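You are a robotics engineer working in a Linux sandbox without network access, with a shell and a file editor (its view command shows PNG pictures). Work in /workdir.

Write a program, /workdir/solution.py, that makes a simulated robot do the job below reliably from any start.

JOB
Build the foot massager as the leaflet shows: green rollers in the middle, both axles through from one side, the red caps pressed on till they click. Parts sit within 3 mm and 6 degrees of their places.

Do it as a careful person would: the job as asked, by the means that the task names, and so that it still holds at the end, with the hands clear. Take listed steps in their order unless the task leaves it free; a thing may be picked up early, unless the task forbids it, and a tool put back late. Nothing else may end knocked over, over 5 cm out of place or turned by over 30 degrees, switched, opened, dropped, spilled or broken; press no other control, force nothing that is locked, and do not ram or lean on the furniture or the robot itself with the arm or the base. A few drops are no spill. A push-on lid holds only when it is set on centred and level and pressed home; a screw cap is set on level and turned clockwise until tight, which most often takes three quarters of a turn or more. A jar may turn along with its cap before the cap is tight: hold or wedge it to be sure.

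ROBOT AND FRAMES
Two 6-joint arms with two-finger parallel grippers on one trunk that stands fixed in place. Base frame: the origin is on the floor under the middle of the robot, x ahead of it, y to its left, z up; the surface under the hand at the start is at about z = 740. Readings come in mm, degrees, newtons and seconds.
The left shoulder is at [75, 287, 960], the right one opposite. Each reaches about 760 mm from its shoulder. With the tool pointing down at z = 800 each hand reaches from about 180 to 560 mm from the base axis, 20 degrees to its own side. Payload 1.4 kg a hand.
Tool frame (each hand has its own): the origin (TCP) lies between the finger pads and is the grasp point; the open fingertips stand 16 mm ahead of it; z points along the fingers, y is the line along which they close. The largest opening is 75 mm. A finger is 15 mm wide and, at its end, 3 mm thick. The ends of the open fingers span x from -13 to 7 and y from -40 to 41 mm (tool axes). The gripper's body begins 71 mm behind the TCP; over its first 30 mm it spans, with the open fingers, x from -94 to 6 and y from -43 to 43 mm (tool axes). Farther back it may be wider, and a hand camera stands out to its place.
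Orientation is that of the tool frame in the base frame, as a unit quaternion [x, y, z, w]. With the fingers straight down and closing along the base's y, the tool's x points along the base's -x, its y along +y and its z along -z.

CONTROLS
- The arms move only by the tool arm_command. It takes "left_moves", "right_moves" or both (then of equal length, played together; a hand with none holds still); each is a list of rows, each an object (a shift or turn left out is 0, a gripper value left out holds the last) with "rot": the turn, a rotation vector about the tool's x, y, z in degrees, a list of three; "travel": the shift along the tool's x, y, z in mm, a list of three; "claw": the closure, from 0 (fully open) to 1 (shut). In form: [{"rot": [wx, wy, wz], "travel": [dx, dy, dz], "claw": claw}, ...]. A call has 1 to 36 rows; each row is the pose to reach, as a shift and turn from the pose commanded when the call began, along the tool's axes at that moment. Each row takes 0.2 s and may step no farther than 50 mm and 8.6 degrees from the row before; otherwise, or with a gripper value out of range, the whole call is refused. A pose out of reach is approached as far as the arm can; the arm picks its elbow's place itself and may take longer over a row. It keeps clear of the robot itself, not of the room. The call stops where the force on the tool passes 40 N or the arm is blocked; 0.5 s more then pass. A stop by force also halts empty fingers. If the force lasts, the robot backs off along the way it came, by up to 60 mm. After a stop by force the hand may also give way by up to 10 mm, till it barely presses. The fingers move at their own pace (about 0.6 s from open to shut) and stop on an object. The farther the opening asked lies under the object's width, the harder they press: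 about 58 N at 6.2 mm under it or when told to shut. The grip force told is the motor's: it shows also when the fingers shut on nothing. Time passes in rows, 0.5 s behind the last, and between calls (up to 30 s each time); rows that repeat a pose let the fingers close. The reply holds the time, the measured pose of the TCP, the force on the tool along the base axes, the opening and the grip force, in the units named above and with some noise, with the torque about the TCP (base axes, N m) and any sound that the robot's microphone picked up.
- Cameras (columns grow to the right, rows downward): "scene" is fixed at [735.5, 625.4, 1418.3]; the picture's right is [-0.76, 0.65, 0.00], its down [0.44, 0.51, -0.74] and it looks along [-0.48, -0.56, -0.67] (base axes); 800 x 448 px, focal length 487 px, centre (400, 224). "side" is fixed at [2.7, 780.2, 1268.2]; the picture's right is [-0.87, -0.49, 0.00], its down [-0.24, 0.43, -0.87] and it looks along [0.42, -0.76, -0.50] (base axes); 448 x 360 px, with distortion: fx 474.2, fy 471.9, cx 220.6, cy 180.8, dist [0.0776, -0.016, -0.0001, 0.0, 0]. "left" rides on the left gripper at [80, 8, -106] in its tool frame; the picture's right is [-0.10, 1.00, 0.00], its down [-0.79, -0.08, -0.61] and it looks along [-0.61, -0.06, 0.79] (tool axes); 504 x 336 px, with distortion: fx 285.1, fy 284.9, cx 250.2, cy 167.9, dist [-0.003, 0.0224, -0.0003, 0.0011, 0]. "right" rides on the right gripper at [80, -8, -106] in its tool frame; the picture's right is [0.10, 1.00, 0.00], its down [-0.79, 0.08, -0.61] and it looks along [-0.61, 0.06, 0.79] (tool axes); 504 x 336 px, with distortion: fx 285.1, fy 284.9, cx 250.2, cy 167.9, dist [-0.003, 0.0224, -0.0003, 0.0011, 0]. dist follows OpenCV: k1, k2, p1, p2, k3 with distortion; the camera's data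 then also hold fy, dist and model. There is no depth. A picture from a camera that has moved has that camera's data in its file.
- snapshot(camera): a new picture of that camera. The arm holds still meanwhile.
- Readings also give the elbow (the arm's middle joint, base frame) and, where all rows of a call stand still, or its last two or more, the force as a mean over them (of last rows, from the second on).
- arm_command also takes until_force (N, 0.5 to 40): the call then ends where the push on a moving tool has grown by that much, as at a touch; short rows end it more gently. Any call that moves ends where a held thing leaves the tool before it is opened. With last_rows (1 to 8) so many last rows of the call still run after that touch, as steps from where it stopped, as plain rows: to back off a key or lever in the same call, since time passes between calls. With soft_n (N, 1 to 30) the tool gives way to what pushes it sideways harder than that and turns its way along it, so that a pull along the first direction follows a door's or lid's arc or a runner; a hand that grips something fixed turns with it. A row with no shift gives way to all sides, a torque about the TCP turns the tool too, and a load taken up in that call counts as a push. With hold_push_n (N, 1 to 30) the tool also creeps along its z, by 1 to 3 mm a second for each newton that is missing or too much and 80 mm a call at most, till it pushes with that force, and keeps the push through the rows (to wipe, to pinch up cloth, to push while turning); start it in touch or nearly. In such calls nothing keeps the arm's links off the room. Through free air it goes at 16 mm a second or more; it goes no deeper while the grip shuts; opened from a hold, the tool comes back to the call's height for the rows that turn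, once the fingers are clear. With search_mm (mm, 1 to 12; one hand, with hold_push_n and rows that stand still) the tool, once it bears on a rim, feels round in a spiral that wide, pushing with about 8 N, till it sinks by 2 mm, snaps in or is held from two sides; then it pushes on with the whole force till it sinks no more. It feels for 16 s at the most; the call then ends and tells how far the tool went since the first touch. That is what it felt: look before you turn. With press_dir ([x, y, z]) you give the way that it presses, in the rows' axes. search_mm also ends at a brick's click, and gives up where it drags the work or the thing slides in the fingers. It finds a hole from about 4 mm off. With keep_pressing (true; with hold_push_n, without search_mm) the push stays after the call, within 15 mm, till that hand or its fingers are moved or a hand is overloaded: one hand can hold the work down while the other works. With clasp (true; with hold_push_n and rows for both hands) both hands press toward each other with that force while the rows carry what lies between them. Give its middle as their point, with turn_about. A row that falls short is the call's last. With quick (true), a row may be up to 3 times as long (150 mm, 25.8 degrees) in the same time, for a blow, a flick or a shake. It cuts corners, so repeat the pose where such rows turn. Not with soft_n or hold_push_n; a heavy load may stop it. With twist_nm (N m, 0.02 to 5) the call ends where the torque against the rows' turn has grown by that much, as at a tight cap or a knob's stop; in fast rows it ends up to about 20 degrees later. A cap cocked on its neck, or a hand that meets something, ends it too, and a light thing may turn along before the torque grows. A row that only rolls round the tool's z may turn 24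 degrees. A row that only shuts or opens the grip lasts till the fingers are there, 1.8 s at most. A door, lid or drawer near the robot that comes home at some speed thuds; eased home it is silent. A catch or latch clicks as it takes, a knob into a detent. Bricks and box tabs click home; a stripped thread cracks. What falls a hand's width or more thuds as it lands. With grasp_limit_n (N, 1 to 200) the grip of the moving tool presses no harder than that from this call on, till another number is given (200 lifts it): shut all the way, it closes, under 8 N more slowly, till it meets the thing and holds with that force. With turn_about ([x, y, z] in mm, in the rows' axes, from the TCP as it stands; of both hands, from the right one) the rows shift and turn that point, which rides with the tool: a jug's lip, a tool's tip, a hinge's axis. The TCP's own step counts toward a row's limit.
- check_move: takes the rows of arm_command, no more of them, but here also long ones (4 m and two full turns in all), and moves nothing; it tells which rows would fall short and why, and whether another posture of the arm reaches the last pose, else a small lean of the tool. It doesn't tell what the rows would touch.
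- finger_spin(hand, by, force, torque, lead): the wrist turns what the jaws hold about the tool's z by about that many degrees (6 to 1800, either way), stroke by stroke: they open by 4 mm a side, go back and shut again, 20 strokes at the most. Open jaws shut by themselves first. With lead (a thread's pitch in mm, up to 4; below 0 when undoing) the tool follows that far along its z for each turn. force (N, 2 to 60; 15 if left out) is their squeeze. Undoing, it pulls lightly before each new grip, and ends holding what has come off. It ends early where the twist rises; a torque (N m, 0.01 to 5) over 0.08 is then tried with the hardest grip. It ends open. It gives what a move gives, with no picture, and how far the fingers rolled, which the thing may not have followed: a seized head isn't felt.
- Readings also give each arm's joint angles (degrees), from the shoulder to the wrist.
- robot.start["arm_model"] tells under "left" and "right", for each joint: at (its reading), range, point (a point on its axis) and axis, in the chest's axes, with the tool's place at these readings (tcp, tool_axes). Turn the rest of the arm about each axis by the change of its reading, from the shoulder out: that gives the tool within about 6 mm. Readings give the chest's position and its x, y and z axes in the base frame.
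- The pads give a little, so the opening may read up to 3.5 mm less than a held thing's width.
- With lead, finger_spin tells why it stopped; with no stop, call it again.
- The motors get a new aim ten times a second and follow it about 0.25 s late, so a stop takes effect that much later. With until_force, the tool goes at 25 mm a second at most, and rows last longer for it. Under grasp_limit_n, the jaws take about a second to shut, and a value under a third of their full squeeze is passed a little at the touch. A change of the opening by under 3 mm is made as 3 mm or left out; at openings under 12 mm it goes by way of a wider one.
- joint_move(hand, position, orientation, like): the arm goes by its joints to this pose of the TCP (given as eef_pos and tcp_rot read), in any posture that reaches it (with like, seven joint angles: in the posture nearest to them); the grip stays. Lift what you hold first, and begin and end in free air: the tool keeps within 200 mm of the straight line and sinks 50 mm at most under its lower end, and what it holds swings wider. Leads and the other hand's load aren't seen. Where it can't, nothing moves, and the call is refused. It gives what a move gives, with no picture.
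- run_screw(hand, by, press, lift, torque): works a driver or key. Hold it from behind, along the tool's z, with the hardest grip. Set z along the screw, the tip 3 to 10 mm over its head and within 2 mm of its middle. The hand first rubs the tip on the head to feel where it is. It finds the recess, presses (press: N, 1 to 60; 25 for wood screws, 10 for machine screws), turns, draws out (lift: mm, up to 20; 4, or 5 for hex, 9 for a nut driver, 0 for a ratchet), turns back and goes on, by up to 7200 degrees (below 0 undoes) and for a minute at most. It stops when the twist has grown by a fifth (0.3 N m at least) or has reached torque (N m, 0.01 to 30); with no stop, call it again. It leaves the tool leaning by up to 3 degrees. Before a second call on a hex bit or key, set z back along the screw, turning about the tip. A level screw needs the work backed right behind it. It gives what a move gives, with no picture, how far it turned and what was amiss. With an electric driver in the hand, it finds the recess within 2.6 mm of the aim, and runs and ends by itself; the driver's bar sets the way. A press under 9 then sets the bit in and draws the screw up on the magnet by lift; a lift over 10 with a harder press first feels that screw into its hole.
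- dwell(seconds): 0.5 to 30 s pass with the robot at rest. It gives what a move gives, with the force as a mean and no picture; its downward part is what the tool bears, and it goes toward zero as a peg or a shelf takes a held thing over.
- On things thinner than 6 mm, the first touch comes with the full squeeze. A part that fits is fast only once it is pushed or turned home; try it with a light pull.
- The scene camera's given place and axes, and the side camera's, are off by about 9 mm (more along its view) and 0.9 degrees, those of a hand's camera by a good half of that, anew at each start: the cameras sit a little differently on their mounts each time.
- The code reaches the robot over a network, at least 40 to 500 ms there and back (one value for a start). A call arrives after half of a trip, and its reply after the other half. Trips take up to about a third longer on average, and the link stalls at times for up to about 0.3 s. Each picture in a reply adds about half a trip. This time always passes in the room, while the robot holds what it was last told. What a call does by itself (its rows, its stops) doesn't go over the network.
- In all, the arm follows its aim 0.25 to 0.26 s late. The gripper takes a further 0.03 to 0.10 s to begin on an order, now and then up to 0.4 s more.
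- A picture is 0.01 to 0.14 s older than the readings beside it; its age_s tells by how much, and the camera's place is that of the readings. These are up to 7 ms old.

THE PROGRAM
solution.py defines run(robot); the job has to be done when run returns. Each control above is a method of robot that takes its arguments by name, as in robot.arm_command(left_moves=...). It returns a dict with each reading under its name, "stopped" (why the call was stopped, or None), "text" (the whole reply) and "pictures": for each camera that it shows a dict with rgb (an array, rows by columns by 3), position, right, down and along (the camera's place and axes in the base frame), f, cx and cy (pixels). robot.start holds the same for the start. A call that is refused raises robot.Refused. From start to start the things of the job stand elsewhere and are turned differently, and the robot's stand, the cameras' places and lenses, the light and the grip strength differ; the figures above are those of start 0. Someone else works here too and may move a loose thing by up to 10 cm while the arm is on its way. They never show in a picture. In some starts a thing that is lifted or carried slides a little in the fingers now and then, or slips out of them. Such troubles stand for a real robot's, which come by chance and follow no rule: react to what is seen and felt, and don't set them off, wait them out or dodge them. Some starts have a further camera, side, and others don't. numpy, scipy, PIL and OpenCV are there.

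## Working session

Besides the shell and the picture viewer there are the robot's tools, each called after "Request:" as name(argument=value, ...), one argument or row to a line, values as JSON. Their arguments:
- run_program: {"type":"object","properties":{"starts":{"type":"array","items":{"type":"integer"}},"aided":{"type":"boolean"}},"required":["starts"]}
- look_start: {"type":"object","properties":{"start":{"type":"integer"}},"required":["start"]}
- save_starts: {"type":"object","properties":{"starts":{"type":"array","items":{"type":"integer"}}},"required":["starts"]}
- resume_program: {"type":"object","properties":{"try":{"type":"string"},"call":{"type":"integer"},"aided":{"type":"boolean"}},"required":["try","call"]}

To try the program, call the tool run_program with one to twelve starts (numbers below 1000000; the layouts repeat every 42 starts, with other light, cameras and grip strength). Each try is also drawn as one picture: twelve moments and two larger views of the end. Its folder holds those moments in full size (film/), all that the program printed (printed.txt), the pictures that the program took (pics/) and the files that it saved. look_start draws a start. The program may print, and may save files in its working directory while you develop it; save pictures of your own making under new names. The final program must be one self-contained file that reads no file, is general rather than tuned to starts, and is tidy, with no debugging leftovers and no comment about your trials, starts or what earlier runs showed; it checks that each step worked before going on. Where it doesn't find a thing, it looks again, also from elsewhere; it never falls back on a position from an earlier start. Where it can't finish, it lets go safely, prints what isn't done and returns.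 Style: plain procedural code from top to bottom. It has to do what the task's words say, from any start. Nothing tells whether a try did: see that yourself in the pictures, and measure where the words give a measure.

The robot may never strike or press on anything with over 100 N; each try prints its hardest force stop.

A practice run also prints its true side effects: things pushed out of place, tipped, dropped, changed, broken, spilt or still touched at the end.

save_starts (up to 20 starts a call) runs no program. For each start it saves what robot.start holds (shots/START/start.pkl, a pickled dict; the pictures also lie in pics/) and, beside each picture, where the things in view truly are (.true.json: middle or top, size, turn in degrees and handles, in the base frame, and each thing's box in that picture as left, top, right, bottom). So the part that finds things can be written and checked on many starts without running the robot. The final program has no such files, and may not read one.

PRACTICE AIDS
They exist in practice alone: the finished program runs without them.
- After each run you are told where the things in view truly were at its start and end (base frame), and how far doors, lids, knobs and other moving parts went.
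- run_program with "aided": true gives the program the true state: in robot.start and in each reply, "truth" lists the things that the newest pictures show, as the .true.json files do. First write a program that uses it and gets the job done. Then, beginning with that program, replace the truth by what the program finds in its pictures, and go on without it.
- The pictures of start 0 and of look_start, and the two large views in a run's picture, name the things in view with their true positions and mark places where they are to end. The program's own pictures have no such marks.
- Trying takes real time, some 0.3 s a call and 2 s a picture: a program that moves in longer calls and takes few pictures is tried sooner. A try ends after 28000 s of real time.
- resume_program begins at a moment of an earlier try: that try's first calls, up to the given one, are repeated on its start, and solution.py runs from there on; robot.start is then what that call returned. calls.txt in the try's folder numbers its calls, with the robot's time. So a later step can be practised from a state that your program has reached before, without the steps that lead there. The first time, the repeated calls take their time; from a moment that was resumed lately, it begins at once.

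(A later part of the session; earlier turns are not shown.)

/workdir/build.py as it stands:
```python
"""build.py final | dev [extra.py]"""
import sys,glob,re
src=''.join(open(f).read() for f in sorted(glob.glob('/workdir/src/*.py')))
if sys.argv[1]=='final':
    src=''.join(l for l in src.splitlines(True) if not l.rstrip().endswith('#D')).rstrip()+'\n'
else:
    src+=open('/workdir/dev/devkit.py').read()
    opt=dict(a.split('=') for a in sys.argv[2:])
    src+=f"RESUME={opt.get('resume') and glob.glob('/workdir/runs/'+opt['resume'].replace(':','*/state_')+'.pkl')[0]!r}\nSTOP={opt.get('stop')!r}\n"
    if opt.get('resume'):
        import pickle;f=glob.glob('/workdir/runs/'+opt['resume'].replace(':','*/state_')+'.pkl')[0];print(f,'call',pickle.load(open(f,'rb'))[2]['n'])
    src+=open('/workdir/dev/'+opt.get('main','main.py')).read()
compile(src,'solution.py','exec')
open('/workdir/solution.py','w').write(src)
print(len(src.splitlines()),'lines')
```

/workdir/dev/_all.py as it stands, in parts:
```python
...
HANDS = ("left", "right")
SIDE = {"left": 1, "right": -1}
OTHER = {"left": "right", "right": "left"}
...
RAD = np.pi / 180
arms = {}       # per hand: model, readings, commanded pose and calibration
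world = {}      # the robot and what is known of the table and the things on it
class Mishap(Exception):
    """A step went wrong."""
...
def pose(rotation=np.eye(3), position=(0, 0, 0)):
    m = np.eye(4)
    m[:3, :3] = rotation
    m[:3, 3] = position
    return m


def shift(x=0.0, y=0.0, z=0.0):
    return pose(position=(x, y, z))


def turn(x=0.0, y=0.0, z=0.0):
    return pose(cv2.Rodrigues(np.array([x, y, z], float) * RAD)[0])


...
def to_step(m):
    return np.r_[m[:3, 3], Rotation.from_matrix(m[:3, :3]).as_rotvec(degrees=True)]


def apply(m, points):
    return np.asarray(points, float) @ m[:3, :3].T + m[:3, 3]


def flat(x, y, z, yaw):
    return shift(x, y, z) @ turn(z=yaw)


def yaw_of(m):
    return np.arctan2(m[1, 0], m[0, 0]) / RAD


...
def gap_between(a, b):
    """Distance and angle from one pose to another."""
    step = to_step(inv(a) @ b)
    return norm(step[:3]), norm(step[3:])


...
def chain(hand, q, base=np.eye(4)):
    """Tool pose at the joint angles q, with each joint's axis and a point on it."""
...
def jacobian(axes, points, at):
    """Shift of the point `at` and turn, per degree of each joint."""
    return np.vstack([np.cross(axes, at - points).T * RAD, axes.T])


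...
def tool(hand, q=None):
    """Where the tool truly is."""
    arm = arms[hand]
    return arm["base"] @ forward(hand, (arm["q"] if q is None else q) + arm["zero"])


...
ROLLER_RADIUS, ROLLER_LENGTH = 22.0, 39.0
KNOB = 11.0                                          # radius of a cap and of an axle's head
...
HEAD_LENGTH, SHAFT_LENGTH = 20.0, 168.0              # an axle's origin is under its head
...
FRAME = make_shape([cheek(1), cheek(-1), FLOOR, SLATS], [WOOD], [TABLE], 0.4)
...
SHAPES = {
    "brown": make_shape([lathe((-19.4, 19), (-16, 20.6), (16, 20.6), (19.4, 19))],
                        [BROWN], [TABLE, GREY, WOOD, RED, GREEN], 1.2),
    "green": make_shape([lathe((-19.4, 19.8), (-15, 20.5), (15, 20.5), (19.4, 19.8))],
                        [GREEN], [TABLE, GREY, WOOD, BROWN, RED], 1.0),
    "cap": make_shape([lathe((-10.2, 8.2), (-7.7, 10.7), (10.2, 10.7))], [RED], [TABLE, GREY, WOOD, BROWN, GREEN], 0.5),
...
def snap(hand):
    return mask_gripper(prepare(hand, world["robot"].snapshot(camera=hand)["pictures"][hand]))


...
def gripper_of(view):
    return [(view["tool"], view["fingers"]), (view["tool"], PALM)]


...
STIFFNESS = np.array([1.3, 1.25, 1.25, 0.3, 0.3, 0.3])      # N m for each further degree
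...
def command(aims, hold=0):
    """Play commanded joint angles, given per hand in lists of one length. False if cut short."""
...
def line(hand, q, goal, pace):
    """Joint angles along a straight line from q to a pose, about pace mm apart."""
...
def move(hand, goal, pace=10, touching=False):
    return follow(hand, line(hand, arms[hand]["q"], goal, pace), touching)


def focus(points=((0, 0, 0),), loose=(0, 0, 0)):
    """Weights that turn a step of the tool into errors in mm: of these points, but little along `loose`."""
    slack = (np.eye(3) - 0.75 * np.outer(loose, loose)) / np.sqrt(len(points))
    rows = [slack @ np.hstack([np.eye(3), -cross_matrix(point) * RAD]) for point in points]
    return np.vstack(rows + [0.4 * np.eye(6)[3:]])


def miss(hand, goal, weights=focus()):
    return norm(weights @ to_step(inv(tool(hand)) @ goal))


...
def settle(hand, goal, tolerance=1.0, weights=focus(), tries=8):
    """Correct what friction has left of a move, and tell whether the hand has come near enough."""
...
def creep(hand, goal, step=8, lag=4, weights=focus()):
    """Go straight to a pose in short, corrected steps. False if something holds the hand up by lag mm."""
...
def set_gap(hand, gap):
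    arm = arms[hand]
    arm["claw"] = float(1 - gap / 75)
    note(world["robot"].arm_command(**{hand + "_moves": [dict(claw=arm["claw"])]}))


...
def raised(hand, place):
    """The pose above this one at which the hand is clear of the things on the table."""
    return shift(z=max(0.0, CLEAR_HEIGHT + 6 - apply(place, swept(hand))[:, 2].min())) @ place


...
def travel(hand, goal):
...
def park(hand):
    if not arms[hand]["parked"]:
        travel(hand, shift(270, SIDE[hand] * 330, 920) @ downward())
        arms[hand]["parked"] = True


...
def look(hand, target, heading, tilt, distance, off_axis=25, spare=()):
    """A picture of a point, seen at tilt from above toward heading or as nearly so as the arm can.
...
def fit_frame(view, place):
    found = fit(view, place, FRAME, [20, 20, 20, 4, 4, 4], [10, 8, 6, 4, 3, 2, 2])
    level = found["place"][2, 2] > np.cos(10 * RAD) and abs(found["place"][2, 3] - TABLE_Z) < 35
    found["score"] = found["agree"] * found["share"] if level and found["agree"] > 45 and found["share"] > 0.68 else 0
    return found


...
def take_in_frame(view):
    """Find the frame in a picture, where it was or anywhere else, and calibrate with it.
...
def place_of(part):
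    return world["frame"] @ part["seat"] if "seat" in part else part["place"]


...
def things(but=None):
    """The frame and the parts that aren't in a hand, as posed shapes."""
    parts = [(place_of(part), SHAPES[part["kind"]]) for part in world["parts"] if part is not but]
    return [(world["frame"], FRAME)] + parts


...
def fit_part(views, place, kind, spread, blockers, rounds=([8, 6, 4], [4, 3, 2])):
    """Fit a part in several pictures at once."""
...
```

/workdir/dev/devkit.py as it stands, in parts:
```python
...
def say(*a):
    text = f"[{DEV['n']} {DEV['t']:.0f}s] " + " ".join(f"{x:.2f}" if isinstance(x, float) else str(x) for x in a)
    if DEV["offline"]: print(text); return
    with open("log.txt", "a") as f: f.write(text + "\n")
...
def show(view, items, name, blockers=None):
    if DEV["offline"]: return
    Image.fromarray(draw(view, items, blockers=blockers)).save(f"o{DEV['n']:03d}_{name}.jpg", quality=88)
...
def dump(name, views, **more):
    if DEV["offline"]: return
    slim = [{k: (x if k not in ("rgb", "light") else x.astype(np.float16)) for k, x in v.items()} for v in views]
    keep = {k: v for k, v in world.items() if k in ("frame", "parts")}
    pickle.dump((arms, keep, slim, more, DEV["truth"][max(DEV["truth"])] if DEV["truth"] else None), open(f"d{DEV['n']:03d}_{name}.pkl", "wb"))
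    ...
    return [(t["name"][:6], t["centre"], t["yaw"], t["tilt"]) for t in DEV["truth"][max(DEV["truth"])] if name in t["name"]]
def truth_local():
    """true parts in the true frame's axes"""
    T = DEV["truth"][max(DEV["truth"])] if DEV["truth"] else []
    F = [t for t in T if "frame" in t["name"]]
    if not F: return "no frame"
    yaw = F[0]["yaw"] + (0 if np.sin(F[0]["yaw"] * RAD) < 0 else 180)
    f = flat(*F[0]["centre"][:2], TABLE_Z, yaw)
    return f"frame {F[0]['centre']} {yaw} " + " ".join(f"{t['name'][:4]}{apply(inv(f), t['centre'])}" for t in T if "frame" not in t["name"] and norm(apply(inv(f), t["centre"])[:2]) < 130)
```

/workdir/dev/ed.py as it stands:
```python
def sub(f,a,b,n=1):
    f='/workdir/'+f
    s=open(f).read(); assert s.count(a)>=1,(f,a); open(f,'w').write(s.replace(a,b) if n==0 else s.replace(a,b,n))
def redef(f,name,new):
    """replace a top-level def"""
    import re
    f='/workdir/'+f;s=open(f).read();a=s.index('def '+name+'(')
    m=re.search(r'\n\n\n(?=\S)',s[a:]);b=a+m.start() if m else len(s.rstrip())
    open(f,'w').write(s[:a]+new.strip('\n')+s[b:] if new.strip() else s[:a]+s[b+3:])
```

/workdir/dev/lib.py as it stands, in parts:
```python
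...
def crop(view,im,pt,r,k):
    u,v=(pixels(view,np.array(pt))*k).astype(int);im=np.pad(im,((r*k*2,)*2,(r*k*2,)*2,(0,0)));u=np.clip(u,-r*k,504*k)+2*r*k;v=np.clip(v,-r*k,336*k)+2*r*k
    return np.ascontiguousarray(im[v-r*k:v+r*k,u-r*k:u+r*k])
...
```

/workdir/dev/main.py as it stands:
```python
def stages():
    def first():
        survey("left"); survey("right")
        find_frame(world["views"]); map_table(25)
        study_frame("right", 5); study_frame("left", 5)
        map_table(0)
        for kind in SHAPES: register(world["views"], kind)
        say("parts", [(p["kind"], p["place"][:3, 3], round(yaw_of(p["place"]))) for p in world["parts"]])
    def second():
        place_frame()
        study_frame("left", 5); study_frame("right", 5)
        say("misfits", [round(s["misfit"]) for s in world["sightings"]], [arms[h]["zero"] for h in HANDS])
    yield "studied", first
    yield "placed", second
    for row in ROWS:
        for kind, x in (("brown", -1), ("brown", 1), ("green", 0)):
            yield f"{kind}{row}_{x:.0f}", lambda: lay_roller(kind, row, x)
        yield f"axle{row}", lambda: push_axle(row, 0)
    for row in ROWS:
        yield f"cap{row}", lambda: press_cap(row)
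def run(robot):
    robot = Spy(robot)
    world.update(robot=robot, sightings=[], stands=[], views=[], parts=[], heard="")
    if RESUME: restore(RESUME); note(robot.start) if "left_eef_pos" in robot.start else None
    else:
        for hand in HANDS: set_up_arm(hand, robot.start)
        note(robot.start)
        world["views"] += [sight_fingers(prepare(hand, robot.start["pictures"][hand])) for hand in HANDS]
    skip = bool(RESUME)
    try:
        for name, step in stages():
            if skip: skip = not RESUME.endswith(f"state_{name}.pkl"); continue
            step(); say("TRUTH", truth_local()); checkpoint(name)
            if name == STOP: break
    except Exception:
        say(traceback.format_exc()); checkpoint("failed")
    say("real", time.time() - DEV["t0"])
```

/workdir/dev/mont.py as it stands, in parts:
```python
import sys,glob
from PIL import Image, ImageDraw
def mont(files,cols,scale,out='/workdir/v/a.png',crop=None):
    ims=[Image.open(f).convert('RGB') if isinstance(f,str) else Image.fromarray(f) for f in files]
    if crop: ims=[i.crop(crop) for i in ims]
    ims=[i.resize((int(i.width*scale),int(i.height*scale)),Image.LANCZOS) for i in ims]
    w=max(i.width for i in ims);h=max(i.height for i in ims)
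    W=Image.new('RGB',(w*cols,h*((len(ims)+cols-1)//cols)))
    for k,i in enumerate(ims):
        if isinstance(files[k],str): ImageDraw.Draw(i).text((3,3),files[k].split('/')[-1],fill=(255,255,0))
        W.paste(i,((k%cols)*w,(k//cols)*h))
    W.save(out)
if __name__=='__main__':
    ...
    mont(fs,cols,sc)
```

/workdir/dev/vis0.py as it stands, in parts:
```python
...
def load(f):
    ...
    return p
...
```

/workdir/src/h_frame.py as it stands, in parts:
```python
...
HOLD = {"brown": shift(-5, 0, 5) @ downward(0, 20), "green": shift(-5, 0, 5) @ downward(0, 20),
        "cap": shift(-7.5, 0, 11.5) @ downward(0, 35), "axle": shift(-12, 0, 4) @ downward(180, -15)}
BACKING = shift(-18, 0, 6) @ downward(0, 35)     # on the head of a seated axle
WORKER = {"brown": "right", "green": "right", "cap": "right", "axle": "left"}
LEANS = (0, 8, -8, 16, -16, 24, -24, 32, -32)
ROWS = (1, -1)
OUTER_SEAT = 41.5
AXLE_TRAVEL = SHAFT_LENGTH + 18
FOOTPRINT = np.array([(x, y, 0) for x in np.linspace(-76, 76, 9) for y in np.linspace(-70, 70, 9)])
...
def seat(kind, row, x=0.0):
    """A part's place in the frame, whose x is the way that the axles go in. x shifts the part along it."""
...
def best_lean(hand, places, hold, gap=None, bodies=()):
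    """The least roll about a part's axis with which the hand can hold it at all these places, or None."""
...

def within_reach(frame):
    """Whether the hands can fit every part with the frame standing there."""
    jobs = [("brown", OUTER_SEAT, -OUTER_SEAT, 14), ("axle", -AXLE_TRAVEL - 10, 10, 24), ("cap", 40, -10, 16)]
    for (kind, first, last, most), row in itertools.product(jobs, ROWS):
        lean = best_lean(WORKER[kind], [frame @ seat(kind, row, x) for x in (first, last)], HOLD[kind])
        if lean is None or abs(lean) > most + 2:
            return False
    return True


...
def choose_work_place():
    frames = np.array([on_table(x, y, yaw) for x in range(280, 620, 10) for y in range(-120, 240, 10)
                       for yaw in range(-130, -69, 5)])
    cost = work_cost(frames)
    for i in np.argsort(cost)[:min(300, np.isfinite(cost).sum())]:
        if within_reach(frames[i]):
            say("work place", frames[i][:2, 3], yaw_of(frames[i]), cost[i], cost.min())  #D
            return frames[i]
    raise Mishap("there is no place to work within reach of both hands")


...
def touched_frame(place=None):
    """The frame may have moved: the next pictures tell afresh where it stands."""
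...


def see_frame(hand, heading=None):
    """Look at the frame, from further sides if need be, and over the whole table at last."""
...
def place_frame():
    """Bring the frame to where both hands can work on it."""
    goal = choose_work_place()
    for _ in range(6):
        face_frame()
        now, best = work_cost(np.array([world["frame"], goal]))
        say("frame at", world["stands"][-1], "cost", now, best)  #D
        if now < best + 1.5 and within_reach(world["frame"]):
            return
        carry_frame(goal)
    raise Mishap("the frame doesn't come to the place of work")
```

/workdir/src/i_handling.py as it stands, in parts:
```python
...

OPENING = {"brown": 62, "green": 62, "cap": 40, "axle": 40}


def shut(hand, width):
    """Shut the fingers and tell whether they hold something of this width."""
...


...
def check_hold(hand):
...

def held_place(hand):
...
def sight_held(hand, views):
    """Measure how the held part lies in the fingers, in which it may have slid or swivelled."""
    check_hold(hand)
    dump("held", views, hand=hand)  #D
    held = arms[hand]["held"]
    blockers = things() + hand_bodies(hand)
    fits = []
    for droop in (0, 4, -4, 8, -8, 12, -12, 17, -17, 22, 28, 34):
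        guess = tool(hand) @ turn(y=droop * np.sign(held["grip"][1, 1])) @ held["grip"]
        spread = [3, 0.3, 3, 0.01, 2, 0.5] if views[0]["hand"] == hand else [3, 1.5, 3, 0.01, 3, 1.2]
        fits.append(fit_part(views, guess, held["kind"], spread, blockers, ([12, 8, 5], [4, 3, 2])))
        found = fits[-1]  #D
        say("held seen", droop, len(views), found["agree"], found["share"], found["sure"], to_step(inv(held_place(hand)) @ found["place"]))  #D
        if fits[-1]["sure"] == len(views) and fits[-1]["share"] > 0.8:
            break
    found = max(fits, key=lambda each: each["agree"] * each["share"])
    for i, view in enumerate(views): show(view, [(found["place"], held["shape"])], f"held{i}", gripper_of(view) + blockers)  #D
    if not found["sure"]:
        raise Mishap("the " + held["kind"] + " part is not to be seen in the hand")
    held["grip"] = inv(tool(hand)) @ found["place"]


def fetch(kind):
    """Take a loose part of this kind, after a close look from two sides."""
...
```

View /workdir/v/a.png

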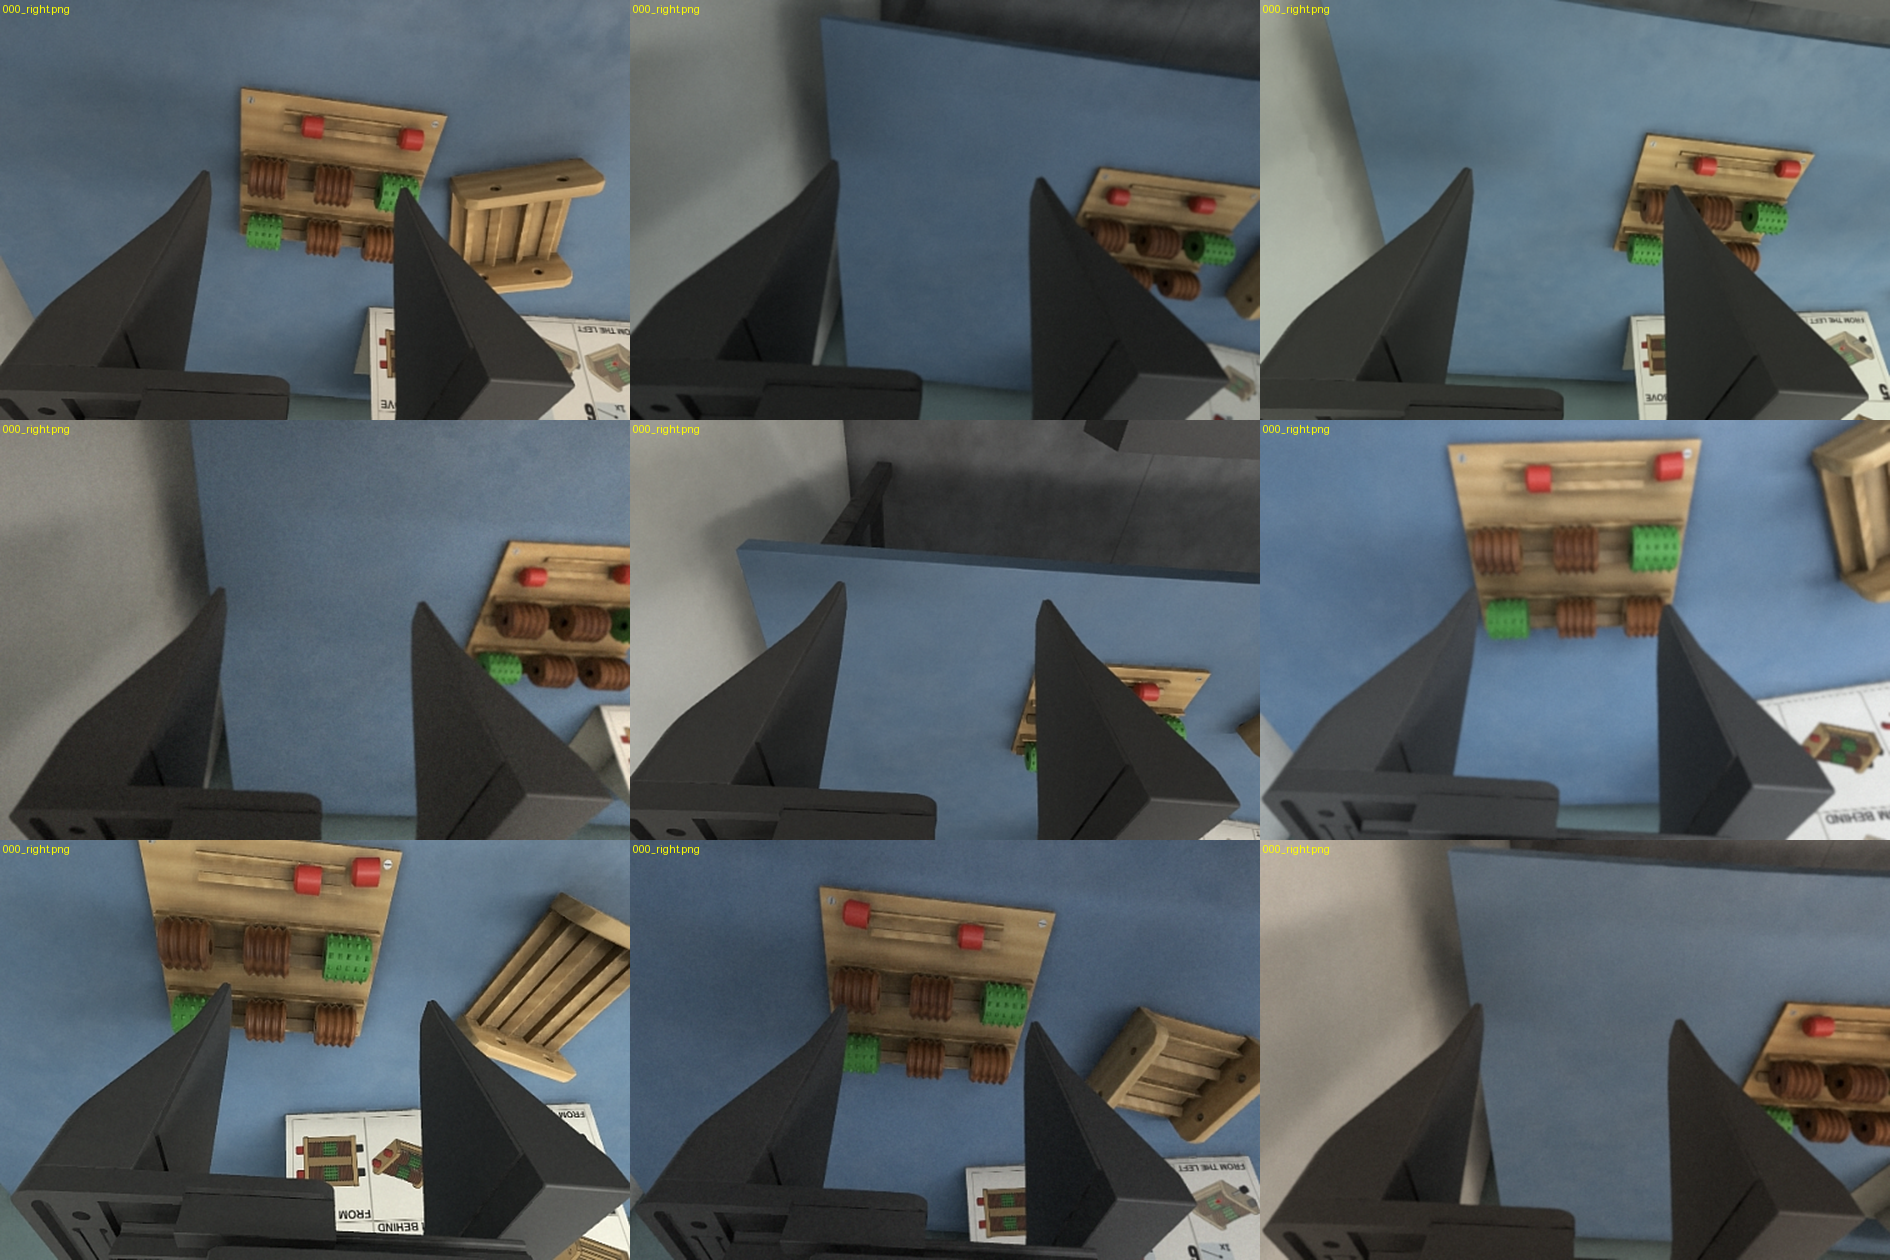

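```bash
cd /workdir; python3 - <<'E'
import json,glob,sys
sys.path.insert(0,'dev')
from mont import mont
from PIL import Image
import numpy as np
ims=[]
for s in (3,7,8,9,15,21,28,29,32):
  for cam in ('right','left'):
    f=f'shots/{s}/pics/000_{cam}'
    for t in json.load(open(f+'.true.json'))['things']:
        b=t.get('box') or t.get('box_px')
        if 'cap' in t['name'] and t['centre'][2]<760.5 and b:
            x,y=(b[0]+b[2])/2,(b[1]+b[3])/2
            print(len(ims),s,cam,t['centre'],json.load(open(f+'.json'))['position'])
            ims.append(np.array(Image.open(f+'.png').convert('RGB').crop((x-25,y-25,x+25,y+25)).resize((250,250),Image.BICUBIC)))
mont(ims,6,1)
E
```

```text
0 3 right [391.0, -120.0, 760.0] [246.4, -231.6, 1102.7]
1 3 left [391.0, -120.0, 760.0] [186.6, 67.5, 1075.7]
2 7 right [396.0, -265.0, 759.0] [158.2, -499.2, 1136.6]
3 8 right [333.0, -219.0, 759.0] [141.0, -511.0, 1136.7]
4 8 left [333.0, -219.0, 759.0] [193.0, 29.6, 1075.6]
5 9 right [351.0, -213.0, 759.0] [175.0, -473.8, 1120.2]
6 9 left [351.0, -213.0, 759.0] [241.1, 103.7, 1076.7]
7 15 right [334.0, -113.0, 759.0] [265.7, -202.7, 1075.6]
8 15 left [334.0, -113.0, 759.0] [230.0, 130.8, 1075.3]
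9 21 right [331.0, -165.0, 759.0] [258.3, -213.8, 1076.4]
10 21 left [331.0, -165.0, 759.0] [186.7, 68.8, 1075.5]
11 28 right [332.0, -312.0, 759.0] [234.4, -247.3, 1075.7]
12 29 right [385.0, -211.0, 759.0] [181.2, -473.2, 1075.1]
13 29 left [385.0, -211.0, 759.0] [218.2, 158.9, 1121.2]
14 32 left [349.0, -63.0, 759.0] [228.2, 136.5, 1075.2]
```

View /workdir/v/a.png

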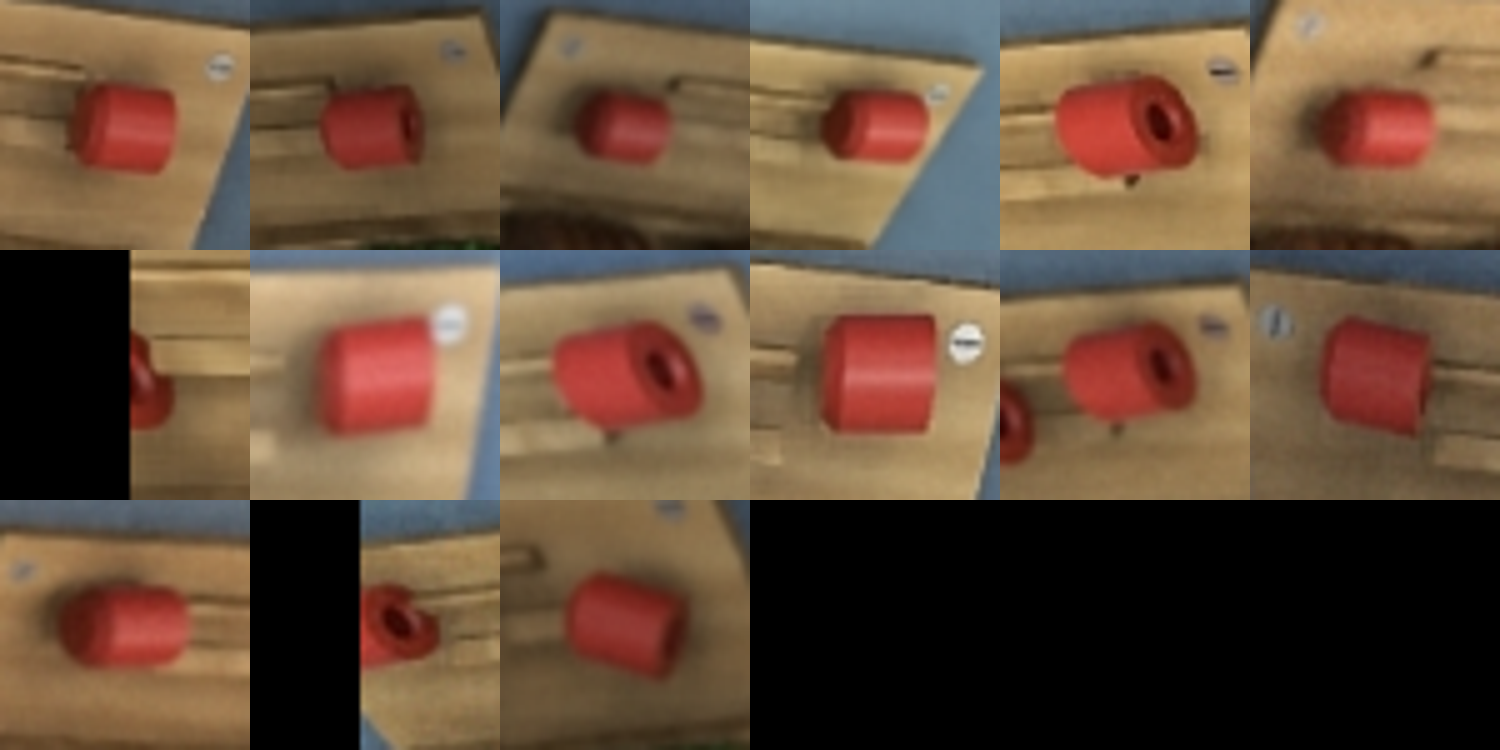

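```bash
cd /workdir; cat > src/j_steps.py <<'E'
# ---------------------------------------------------------------- the rollers

def along_frame(sign):
    return yaw_of(world["frame"]) + (0 if sign > 0 else 180)


def seated(kinds, row=None):
    return [part for part in world["parts"]
            if part["kind"] in kinds and "seat" in part and row in (None, np.sign(part["seat"][1, 3]))]


def see_rollers():
    """Measure the seated rollers along their axis. Gives those that aren't in their cradles."""
    arms["right"]["claw"] = 0.0
    view = see_frame("right", yaw_of(world["frame"]) + 90)
    dump("seated", [view])  #D
    rollers, strays = seated(ROLLERS), []
    for part in rollers:
        part["seat"][0, 3] = np.clip(part["seat"][0, 3], -ROLLER_LENGTH, ROLLER_LENGTH)
    for part in rollers:
        found = fit_part([view], place_of(part), part["kind"], [4, 2, 0.5, 0.01, 0.5, 3], things(part)[1:])
        offset = to_step(inv(place_of(part)) @ found["place"])
        if found["sure"] and abs(offset[1]) < 3.5 and abs(offset[5]) < 8:
            part["seat"] = part["seat"] @ shift(x=offset[0])
        else:
            strays.append(part)
        say("   seated", part["kind"], part["seat"][:2, 3], found["agree"], found["share"], offset, "STRAY" if strays and strays[-1] is part else "")  #D
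    show(view, things()[:1] + [(place_of(p), SHAPES[p["kind"]]) for p in world["parts"] if "seat" in p], "seated")  #D
    return strays


def over_frame(hand, spot):
    """Bring the hand to a pose that depends on the frame's place, and see from there that the frame is there."""
    for _ in range(3):
        travel(hand, spot())
        view = snap(hand)
        if not take_in_frame(view):
            see_frame(hand)
        elif miss(hand, spot()) < 12:
            return view
    raise Mishap("the frame isn't where it was")


def lay_roller(kind, row, side):
    """Lower a roller into its cradle. An outer one comes down clear of its cheek and is then pushed up to it."""
    hand = WORKER[kind]
    fetch(kind)
    held = arms[hand]["held"]
    x = side * (OUTER_SEAT - 4) if side else np.mean([part["seat"][0, 3] for part in seated(["brown"], row)])
    lean = lean_at(hand, [shift(z=z) @ seat(kind, row, x) for z in (50, 5)], inv(held["grip"]), ROLLER_GAP, things())

    def spot(dx=0, z=50):
        return world["frame"] @ shift(z=z) @ seat(kind, row, x + dx) @ turn(x=lean) @ inv(held["grip"])

    sight_held(hand, [over_frame(hand, spot)])
    touched_frame()
    for dx in (0, -3 * side, -6 * side) if side else (0, 2.5, -2.5, 5, -5):
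        settle(hand, spot(dx, 49), 0.8, focus(loose=tool(hand)[2, :3]))
        if creep(hand, spot(dx, 4), 7, 3):
            break
        check_hold(hand)
        move(hand, spot(dx, 49), touching=True)
    else:
        raise Mishap("the roller meets something on its way down")
    if side:
        creep(hand, spot(9 * side, 0), 6)
    settle(hand, spot(9 * side if side else dx, -0.5), 1.2, tries=2)
    check_hold(hand)
    say("laid", lean, dx, apply(inv(world["frame"]), held_place(hand)[:3, 3]))  #D
    release(hand, ROLLER_GAP, spot()[:3, :3] @ held["grip"][:3, 2] * 45)
    world["parts"].append(dict(kind=kind, seat=seat(kind, row, side * OUTER_SEAT)))


def shift_roller(part, distance):
    """Slide a seated roller along the frame's x."""
    hand, hold = "right", HOLD[part["kind"]]
    lean = lean_at(hand, [shift(x, 0, z) @ part["seat"] for x, z in ((0, 45), (0, 2), (distance / 2, 2))],
                   hold, ROLLER_GAP, things(part))

    def spot(z=45):
        return world["frame"] @ part["seat"] @ turn(x=lean) @ shift(z=z) @ hold

    set_gap(hand, ROLLER_GAP)
    over_frame(hand, spot)
    settle(hand, spot(), 1.0, focus(loose=tool(hand)[2, :3]))
    touched_frame()
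    if creep(hand, spot(0), 12):
        settle(hand, spot(0), 1.0, tries=4)
        if shut(hand, 2 * ROLLER_RADIUS):
            goal = shift(*world["frame"][:3, 0] * distance) @ tool(hand)
            creep(hand, goal, 5)
            settle(hand, goal, 0.7, tries=3)
            say("shifted", part["kind"], distance, to_step(inv(world["frame"]) @ tool(hand) @ inv(goal) @ world["frame"]))  #D
            part["seat"] = shift(x=distance) @ part["seat"]
    release(hand, ROLLER_GAP, (spot() - spot(0))[:3, 3])


def space_rollers(rows=ROWS):
    """Push the brown rollers up to the cheeks and set the green ones midway."""
    for _ in range(6):
        if see_rollers():
            raise Mishap("a roller is out of its cradle")
        jobs = []
        for part in sorted((part for row in rows for part in seated(ROLLERS, row)), key=lambda part: part["kind"]):
            x = part["seat"][0, 3]
            if part["kind"] == "brown" and abs(x) < OUTER_SEAT - 1:
                jobs.append((part, np.sign(x) * (OUTER_SEAT + 4) - x))
            elif part["kind"] == "green" and abs(x) > 1.6:
                jobs.append((part, -x))
        if not jobs:
            return
        for job in jobs:
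            shift_roller(*job)
        say("TRUTH", truth_local())  #D
    raise Mishap("the rollers don't stay evenly spaced")


# ---------------------------------------------------------------- the axles

AXLE_STAGES = (-157, -140, -100, -58, -18, 2)     # each ends just past a place where the tip may catch
AXLE_TILTS = ((0, 0), (0.8, 0), (0, 0.9), (0, -0.9), (-0.8, 0))


def sight_from_other(hand, target, distance, viewpoints):
    """Measure with the other hand's camera how the part in this hand lies to the frame."""
    views = [look(OTHER[hand], apply(world["frame"], target), yaw_of(world["frame"]) + heading, tilt, distance, 30)
             for heading, tilt in viewpoints]
    views = [view for view in views if view and take_in_frame(view)]
    if not views:
        raise Mishap("the frame is out of sight")
    sight_held(hand, views)


def push_axle(row):
    """Push an axle through a row, with the right camera watching that the frame isn't pushed along."""
    hand = "left"
    fetch("axle")
    held = arms[hand]["held"]
    tilt = turn(0, *AXLE_TILTS[world["failures"] % len(AXLE_TILTS)])
    lean = lean_at(hand, [seat("axle", row, x) for x in (-AXLE_TRAVEL, 5)], HOLD["axle"])

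    def spot(x, z=0):
        return (world["frame"] @ shift(z=z) @ seat("axle", row, -SHAFT_LENGTH) @ tilt @ shift(x=SHAFT_LENGTH + x)
                @ turn(x=lean) @ inv(held["grip"]))

    park("right")
    travel(hand, raised(hand, spot(-AXLE_TRAVEL)))
    sight_from_other(hand, (-80, 0, 45), 310, [(115, 45)])
    weights = focus(apply(held["grip"], [(0, 0, 0), (SHAFT_LENGTH, 0, 0)]), held["grip"][:3, 0])
    travel(hand, spot(-AXLE_TRAVEL))
    settle(hand, spot(8 - AXLE_TRAVEL), 1.2, weights)
    sight_from_other(hand, (-80, 0, 30), 310, [(105, 45), (140, 10)])
    spare = line(hand, arms[hand]["q"], spot(5), 70)
    view = look("right", apply(world["frame"], (0, 0, 25)), yaw_of(world["frame"]) + 160, 30, 320, 28, spare)
    before = fit_frame(view, world["frame"]) if view else dict(score=0)
    if not before["score"] or gap_between(before["place"], world["frame"])[0] > 6:
        raise Mishap("the frame isn't where it was")
    settle(hand, spot(10 - AXLE_TRAVEL), 1.0, weights)
    for x in AXLE_STAGES:
        done = creep(hand, spot(x), 8, 4, weights) and settle(hand, spot(x), 2, weights, 3)
        view = snap("right")
        seen = fit_frame(view, before["place"])
        moved = to_step(inv(before["place"]) @ seen["place"])
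        say("axle in", x, done, seen["agree"], seen["share"], moved, to_step(inv(spot(x) @ held["grip"]) @ held_place(hand)))  #D
        show(view, [(seen["place"], FRAME), (held_place(hand), SHAPES["axle"])], "in")  #D
        check_hold(hand)
        if x < 0 and (not done or not seen["score"] or moved[0] > 3.5):
            say("TRUTH", truth_local())  #D
            touched_frame(world["frame"] @ flat(*moved[:2], 0, moved[5]))
            creep(hand, spot(-AXLE_TRAVEL), 15, 8, weights)
            raise Mishap("the axle has caught on its way")
    touched_frame(world["frame"] @ flat(*moved[:2], 0, moved[5]))
    release(hand, OPENING["axle"], spot(0)[:3, :3] @ held["grip"][:3, :3] @ (-8, 0, 30))
    world["parts"].append(dict(kind="axle", seat=seat("axle", row)))


# ---------------------------------------------------------------- the caps

def strain(hand, point, force):
    """Degrees by which the joints give way when the hand pushes with this force at a point."""
    arm = arms[hand]
    _, axes, points = chain(hand, arm["q"] + arm["zero"], arm["base"])
    return force @ jacobian(axes, points, point)[:3] / RAD / 1000 / STIFFNESS


def squeeze(point, way):
    """Press the hands together along a line, harder and harder, and tell whether something clicked.

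    The joints are commanded as much further as they give way, so that the hands keep their poses.
    """
    poses = {hand: tool(hand) for hand in HANDS}
    extra = {hand: np.zeros(6) for hand in HANDS}
    world["heard"] = ""
    for force in range(4, 48, 2):
        closed = sum(SIDE[hand] * (tool(hand) - poses[hand])[:3, 3] @ way for hand in HANDS)
        aims = {}
        for hand, share in zip(HANDS, (0.35, -0.65)):
            q = line(hand, arms[hand]["q"], shift(*way * closed * share) @ poses[hand], 50)[-1]
            extra[hand] = np.clip(extra[hand] + 0.3 * (q - arms[hand]["q"]), -3, 3)
            aims[hand] = [q + arms[hand]["droop"] + extra[hand] + strain(hand, point, SIDE[hand] * force * way)]
        done = command(aims, hold=1)
        say("squeeze", force, done, *[to_step(inv(world["frame"]) @ tool(h) @ inv(poses[h]) @ shift(*point) @ pose(world["frame"][:3, :3])) - np.r_[apply(inv(world["frame"]), point), 0, 0, 0] for h in HANDS], closed, world["robot"].last["left_force"], world["robot"].last["right_force"])  #D
        if DEBUG_SQUEEZE: snap("right"); say("      ", truth_local("axle"))  #D
        if not done or "click" in world["heard"]:
            break
    command({hand: list(np.linspace(arm["aim"], arm["q"] + arm["droop"], 9)[1:]) for hand, arm in arms.items()}, 1)
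    return "click" in world["heard"]


def back_axle(row):
    """Take the head of a seated axle with the left hand. Gives the way back from it."""
    hand = "left"
    part, = seated(["axle"], row)
    lean = lean_at(hand, [shift(z=z) @ part["seat"] for z in (0, 45)], BACKING, OPENING["axle"], things()[:1])

    def spot(x=-25, z=45):
        return place_of(part) @ turn(x=lean) @ shift(x, 0, z) @ BACKING

    arms[hand]["claw"] = 1 - OPENING["axle"] / 75
    view = over_frame(hand, spot)
    found = fit_part([view], place_of(part), "axle", [4, 0.5, 0.5, 0.01, 0.1, 0.1], things(part))
    out = to_step(inv(place_of(part)) @ found["place"])[0] if found["sure"] else 0
    say("head", found["agree"], found["share"], to_step(inv(place_of(part)) @ found["place"]))  #D
    show(view, [(world["frame"], FRAME), (found["place"], SHAPES["axle"])], "head", gripper_of(view) + things(part))  #D
    out = min(out + 1.5, 0)
    move(hand, spot(out - 4, 24))
    settle(hand, spot(out - 4, 24), 1.5)
    touched_frame()
    if creep(hand, spot(out, 0), 9):
        settle(hand, spot(out, 0), 1.2, tries=4)
    back = (spot() - spot(0, 0))[:3, 3]
    if not shut(hand, 2 * KNOB):
        release(hand, OPENING["axle"], back)
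        raise Mishap("the fingers missed the axle's head")
    return back


def press_cap(row):
    """Press a cap on the tip of an axle, whose head the left hand holds against it."""
    hand = "right"
    fetch("cap")
    held = arms[hand]["held"]
    lean = lean_at(hand, [seat("cap", row, x) for x in (35, 0)], HOLD["cap"])

    def spot(x=30, z=32):
        return world["frame"] @ shift(z=z) @ seat("cap", row, x) @ turn(x=lean) @ inv(held["grip"])

    over_frame(hand, spot)
    sight_from_other(hand, (70, 15 * row, 45), 260, [(50, 40), (-15, 40)])
    say("TRUTH", truth_local("axle"))  #D
    back = back_axle(row)
    weights = focus(apply(held["grip"], [(0, 0, 0), (40, 0, 0)]), held["grip"][:3, 0])
    move(hand, spot(26, 0))
    settle(hand, spot(22, 0), 0.8, weights)
    for x in (17, 13, 9):
        done = creep(hand, spot(x, 0), 5, 2, weights)
        snap(hand); say("cap on", x, done, to_step(inv(spot(x, 0) @ held["grip"]) @ held_place(hand)), truth_local("axle"))  #D
    clicked = squeeze(held_place(hand)[:3, 3], world["frame"][:3, 0])
    snap(hand); say("clicked", clicked, truth_local("axle"))  #D
    touched_frame()
    if not clicked:
        creep(hand, shift(*world["frame"][:3, 0] * 35) @ tool(hand), 9, 8)
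        release("left", OPENING["axle"], back)
        raise Mishap("the cap hasn't clicked")
    release(hand, OPENING["cap"], (spot(15, 45) - spot(0, 0))[:3, 3])
    release("left", OPENING["axle"], back)
    world["parts"].append(dict(kind="cap", seat=seat("cap", row)))


E
cat > /tmp/e1.py <<'E'
import sys; sys.path.insert(0,'/workdir/dev')
from ed import *
redef('src/i_handling.py','release','''
def release(hand, gap, way):
    """Open the fingers to a gap and draw the hand off by this shift."""
    set_gap(hand, gap)
    arms[hand]["held"] = None
    move(hand, shift(*way) @ tool(hand), 8, touching=True)
''')
sub('src/i_handling.py','''"axle": 40}
''','''"axle": 40}
ROLLER_GAP = 53     # the opening with which the fingers fit between the rows
''')
sub('src/i_handling.py','''    for droop in (0, 4, -4, 8, -8, 12, -12, 17, -17, 22, 28, 34):
        guess = tool(hand) @ turn(y=droop * np.sign(held["grip"][1, 1])) @ held["grip"]
        spread = [3, 0.3, 3, 0.01, 2, 0.5] if views[0]["hand"] == hand else [3, 1.5, 3, 0.01, 3, 1.2]
        fits.append(fit_part(views, guess, held["kind"], spread, blockers, ([12, 8, 5], [4, 3, 2])))
''','''    spread = [0.3, 0.3, 4, 0.01, 1, 0.5] if views[0]["hand"] == hand else [3, 1.5, 3, 0.01, 3, 1.2]
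    for droop in (0, 4, -4, 8, -8, 12, -12, 17, -17, 22, 28, 34):
        guess = tool(hand) @ turn(y=droop * np.sign(held["grip"][1, 1])) @ held["grip"]
        fits.append(fit_part(views, guess, held["kind"], spread, blockers, ([12, 8, 5], [4, 3, 2])))
''')
sub('src/i_handling.py','fits[-1]["share"] > 0.8:','fits[-1]["share"] > 0.72:')
sub('src/i_handling.py','''    found = max(fits, key=lambda each: each["agree"] * each["share"])
''','''    found = max(fits, key=lambda each: each["agree"] * each["share"] * (1.25 if each is fits[0] else 1))
''')
sub('src/h_frame.py','"axle": shift(-12, 0, 4) @','"axle": shift(-12, 0, 7) @')
sub('src/h_frame.py','ROWS = (1, -1)\n','ROWS = (1, -1)\nROLLERS = ("brown", "green")\n')
redef('src/h_frame.py','within_reach','''
def lean_at(hand, seats, hold, gap=None, bodies=()):
    lean = best_lean(hand, [world["frame"] @ each for each in seats], hold, gap, bodies)
    if lean is None:
        raise Mishap("the " + hand + " hand has no room at the frame")
    return lean


def within_reach(frame, spare):
    """Whether the hands can fit every part with the frame standing there, with some lean to spare."""
    jobs = [("right", "brown", HOLD["brown"], OUTER_SEAT, -OUTER_SEAT, 16),
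            ("left", "axle", HOLD["axle"], -AXLE_TRAVEL - 10, 10, 32),
            ("right", "cap", HOLD["cap"], 40, -10, 24), ("left", "axle", BACKING, -25, 10, 32)]
    for (hand, kind, hold, first, last, most), row in itertools.product(jobs, ROWS):
        lean = best_lean(hand, [frame @ seat(kind, row, x) for x in (first, last)], hold)
        if lean is None or abs(lean) > max(most - spare, 16):
            return False
    return True
''')
sub('src/h_frame.py','if within_reach(frames[i]):','if within_reach(frames[i], 8):')
sub('src/h_frame.py','within_reach(world["frame"]):','within_reach(world["frame"], 0):')
sub('dev/devkit.py','def truth_local():','DEBUG_SQUEEZE = True\ndef truth_local(only=""):')
sub('dev/devkit.py','''{apply(inv(f), t['centre'])}" for t in T if "frame" not in t["name"] and''','''{apply(inv(f), t['centre'])}{t['tilt'] if t['tilt'] != 90 else ''}" for t in T if only in t["name"] and "frame" not in t["name"] and''')
sub('dev/main.py','push_axle(row, 0)','push_axle(row)')
sub('dev/main.py','lambda: lay_roller(kind, row, x)','lambda: (lay_roller(kind, row, x), see_rollers())')
sub('dev/main.py','''lambda: press_cap(row)
''','''lambda: press_cap(row)
    yield "spaced", space_rollers
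''')
sub('dev/main.py','heard="")','heard="", failures=0)')
E
python3 /tmp/e1.py; python3 build.py dev resume=021:axle-1
```

```text
/workdir/runs/021_start0/state_axle-1.pkl call 449
1827 lines
```

Request:
resume_program(
  try="021_start0",
  call=449,
  aided=true,
)

```text
start 0: the program ran to its end; ended at 806 s after 82 calls; force stops 0; side effects: fr cap0 is still touched; picture: runs/023_start0/film.png
truly, at the start (base frame, mm): massager frame middle [426.0, 309.0, 767.0], turned 79.0 degrees; ribbed roller middle [426.0, -170.0, 772.0], turned 65.0 degrees; studded roller middle [426.0, -310.0, 772.0], turned -96.0 degrees; ribbed roller middle [351.0, -240.0, 772.0], turned -145.0 degrees; ribbed roller middle [351.0, -310.0, 772.0], turned -158.0 degrees; studded roller middle [351.0, -170.0, 772.0], turned -12.0 degrees; ribbed roller middle [426.0, -240.0, 772.0], turned -96.0 degrees; steel axle middle [254.0, 271.0, 760.0], turned 0.0 degrees; steel axle middle [308.0, 271.0, 760.0], turned 0.0 degrees; axle cap middle [291.0, -211.0, 761.0], turned 90.0 degrees; axle cap middle [291.0, -271.0, 761.0], turned 90.0 degrees; leaflet middle [659.0, 95.0, 873.0], turned -93.0 degrees
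truly, at the end (base frame, mm): massager frame middle [334.0, -8.0, 767.0], turned 73.0 degrees; ribbed roller middle [376.0, 17.0, 774.0], turned -17.0 degrees; studded roller middle [301.0, -2.0, 774.0], turned -17.0 degrees; ribbed roller middle [354.0, -57.0, 774.0], turned -17.0 degrees; ribbed roller middle [290.0, -39.0, 774.0], turned -17.0 degrees; studded roller middle [365.0, -20.0, 774.0], turned -17.0 degrees; ribbed roller middle [313.0, 35.0, 774.0], turned -17.0 degrees; steel axle middle [303.0, 3.0, 775.0], turned -17.0 degrees; steel axle middle [366.0, -15.0, 775.0], turned -17.0 degrees; axle cap middle [336.0, -130.0, 776.0], turned -167.0 degrees; axle cap middle [291.0, -271.0, 761.0], turned 90.0 degrees; leaflet middle [659.0, 95.0, 873.0], turned -93.0 degrees
```

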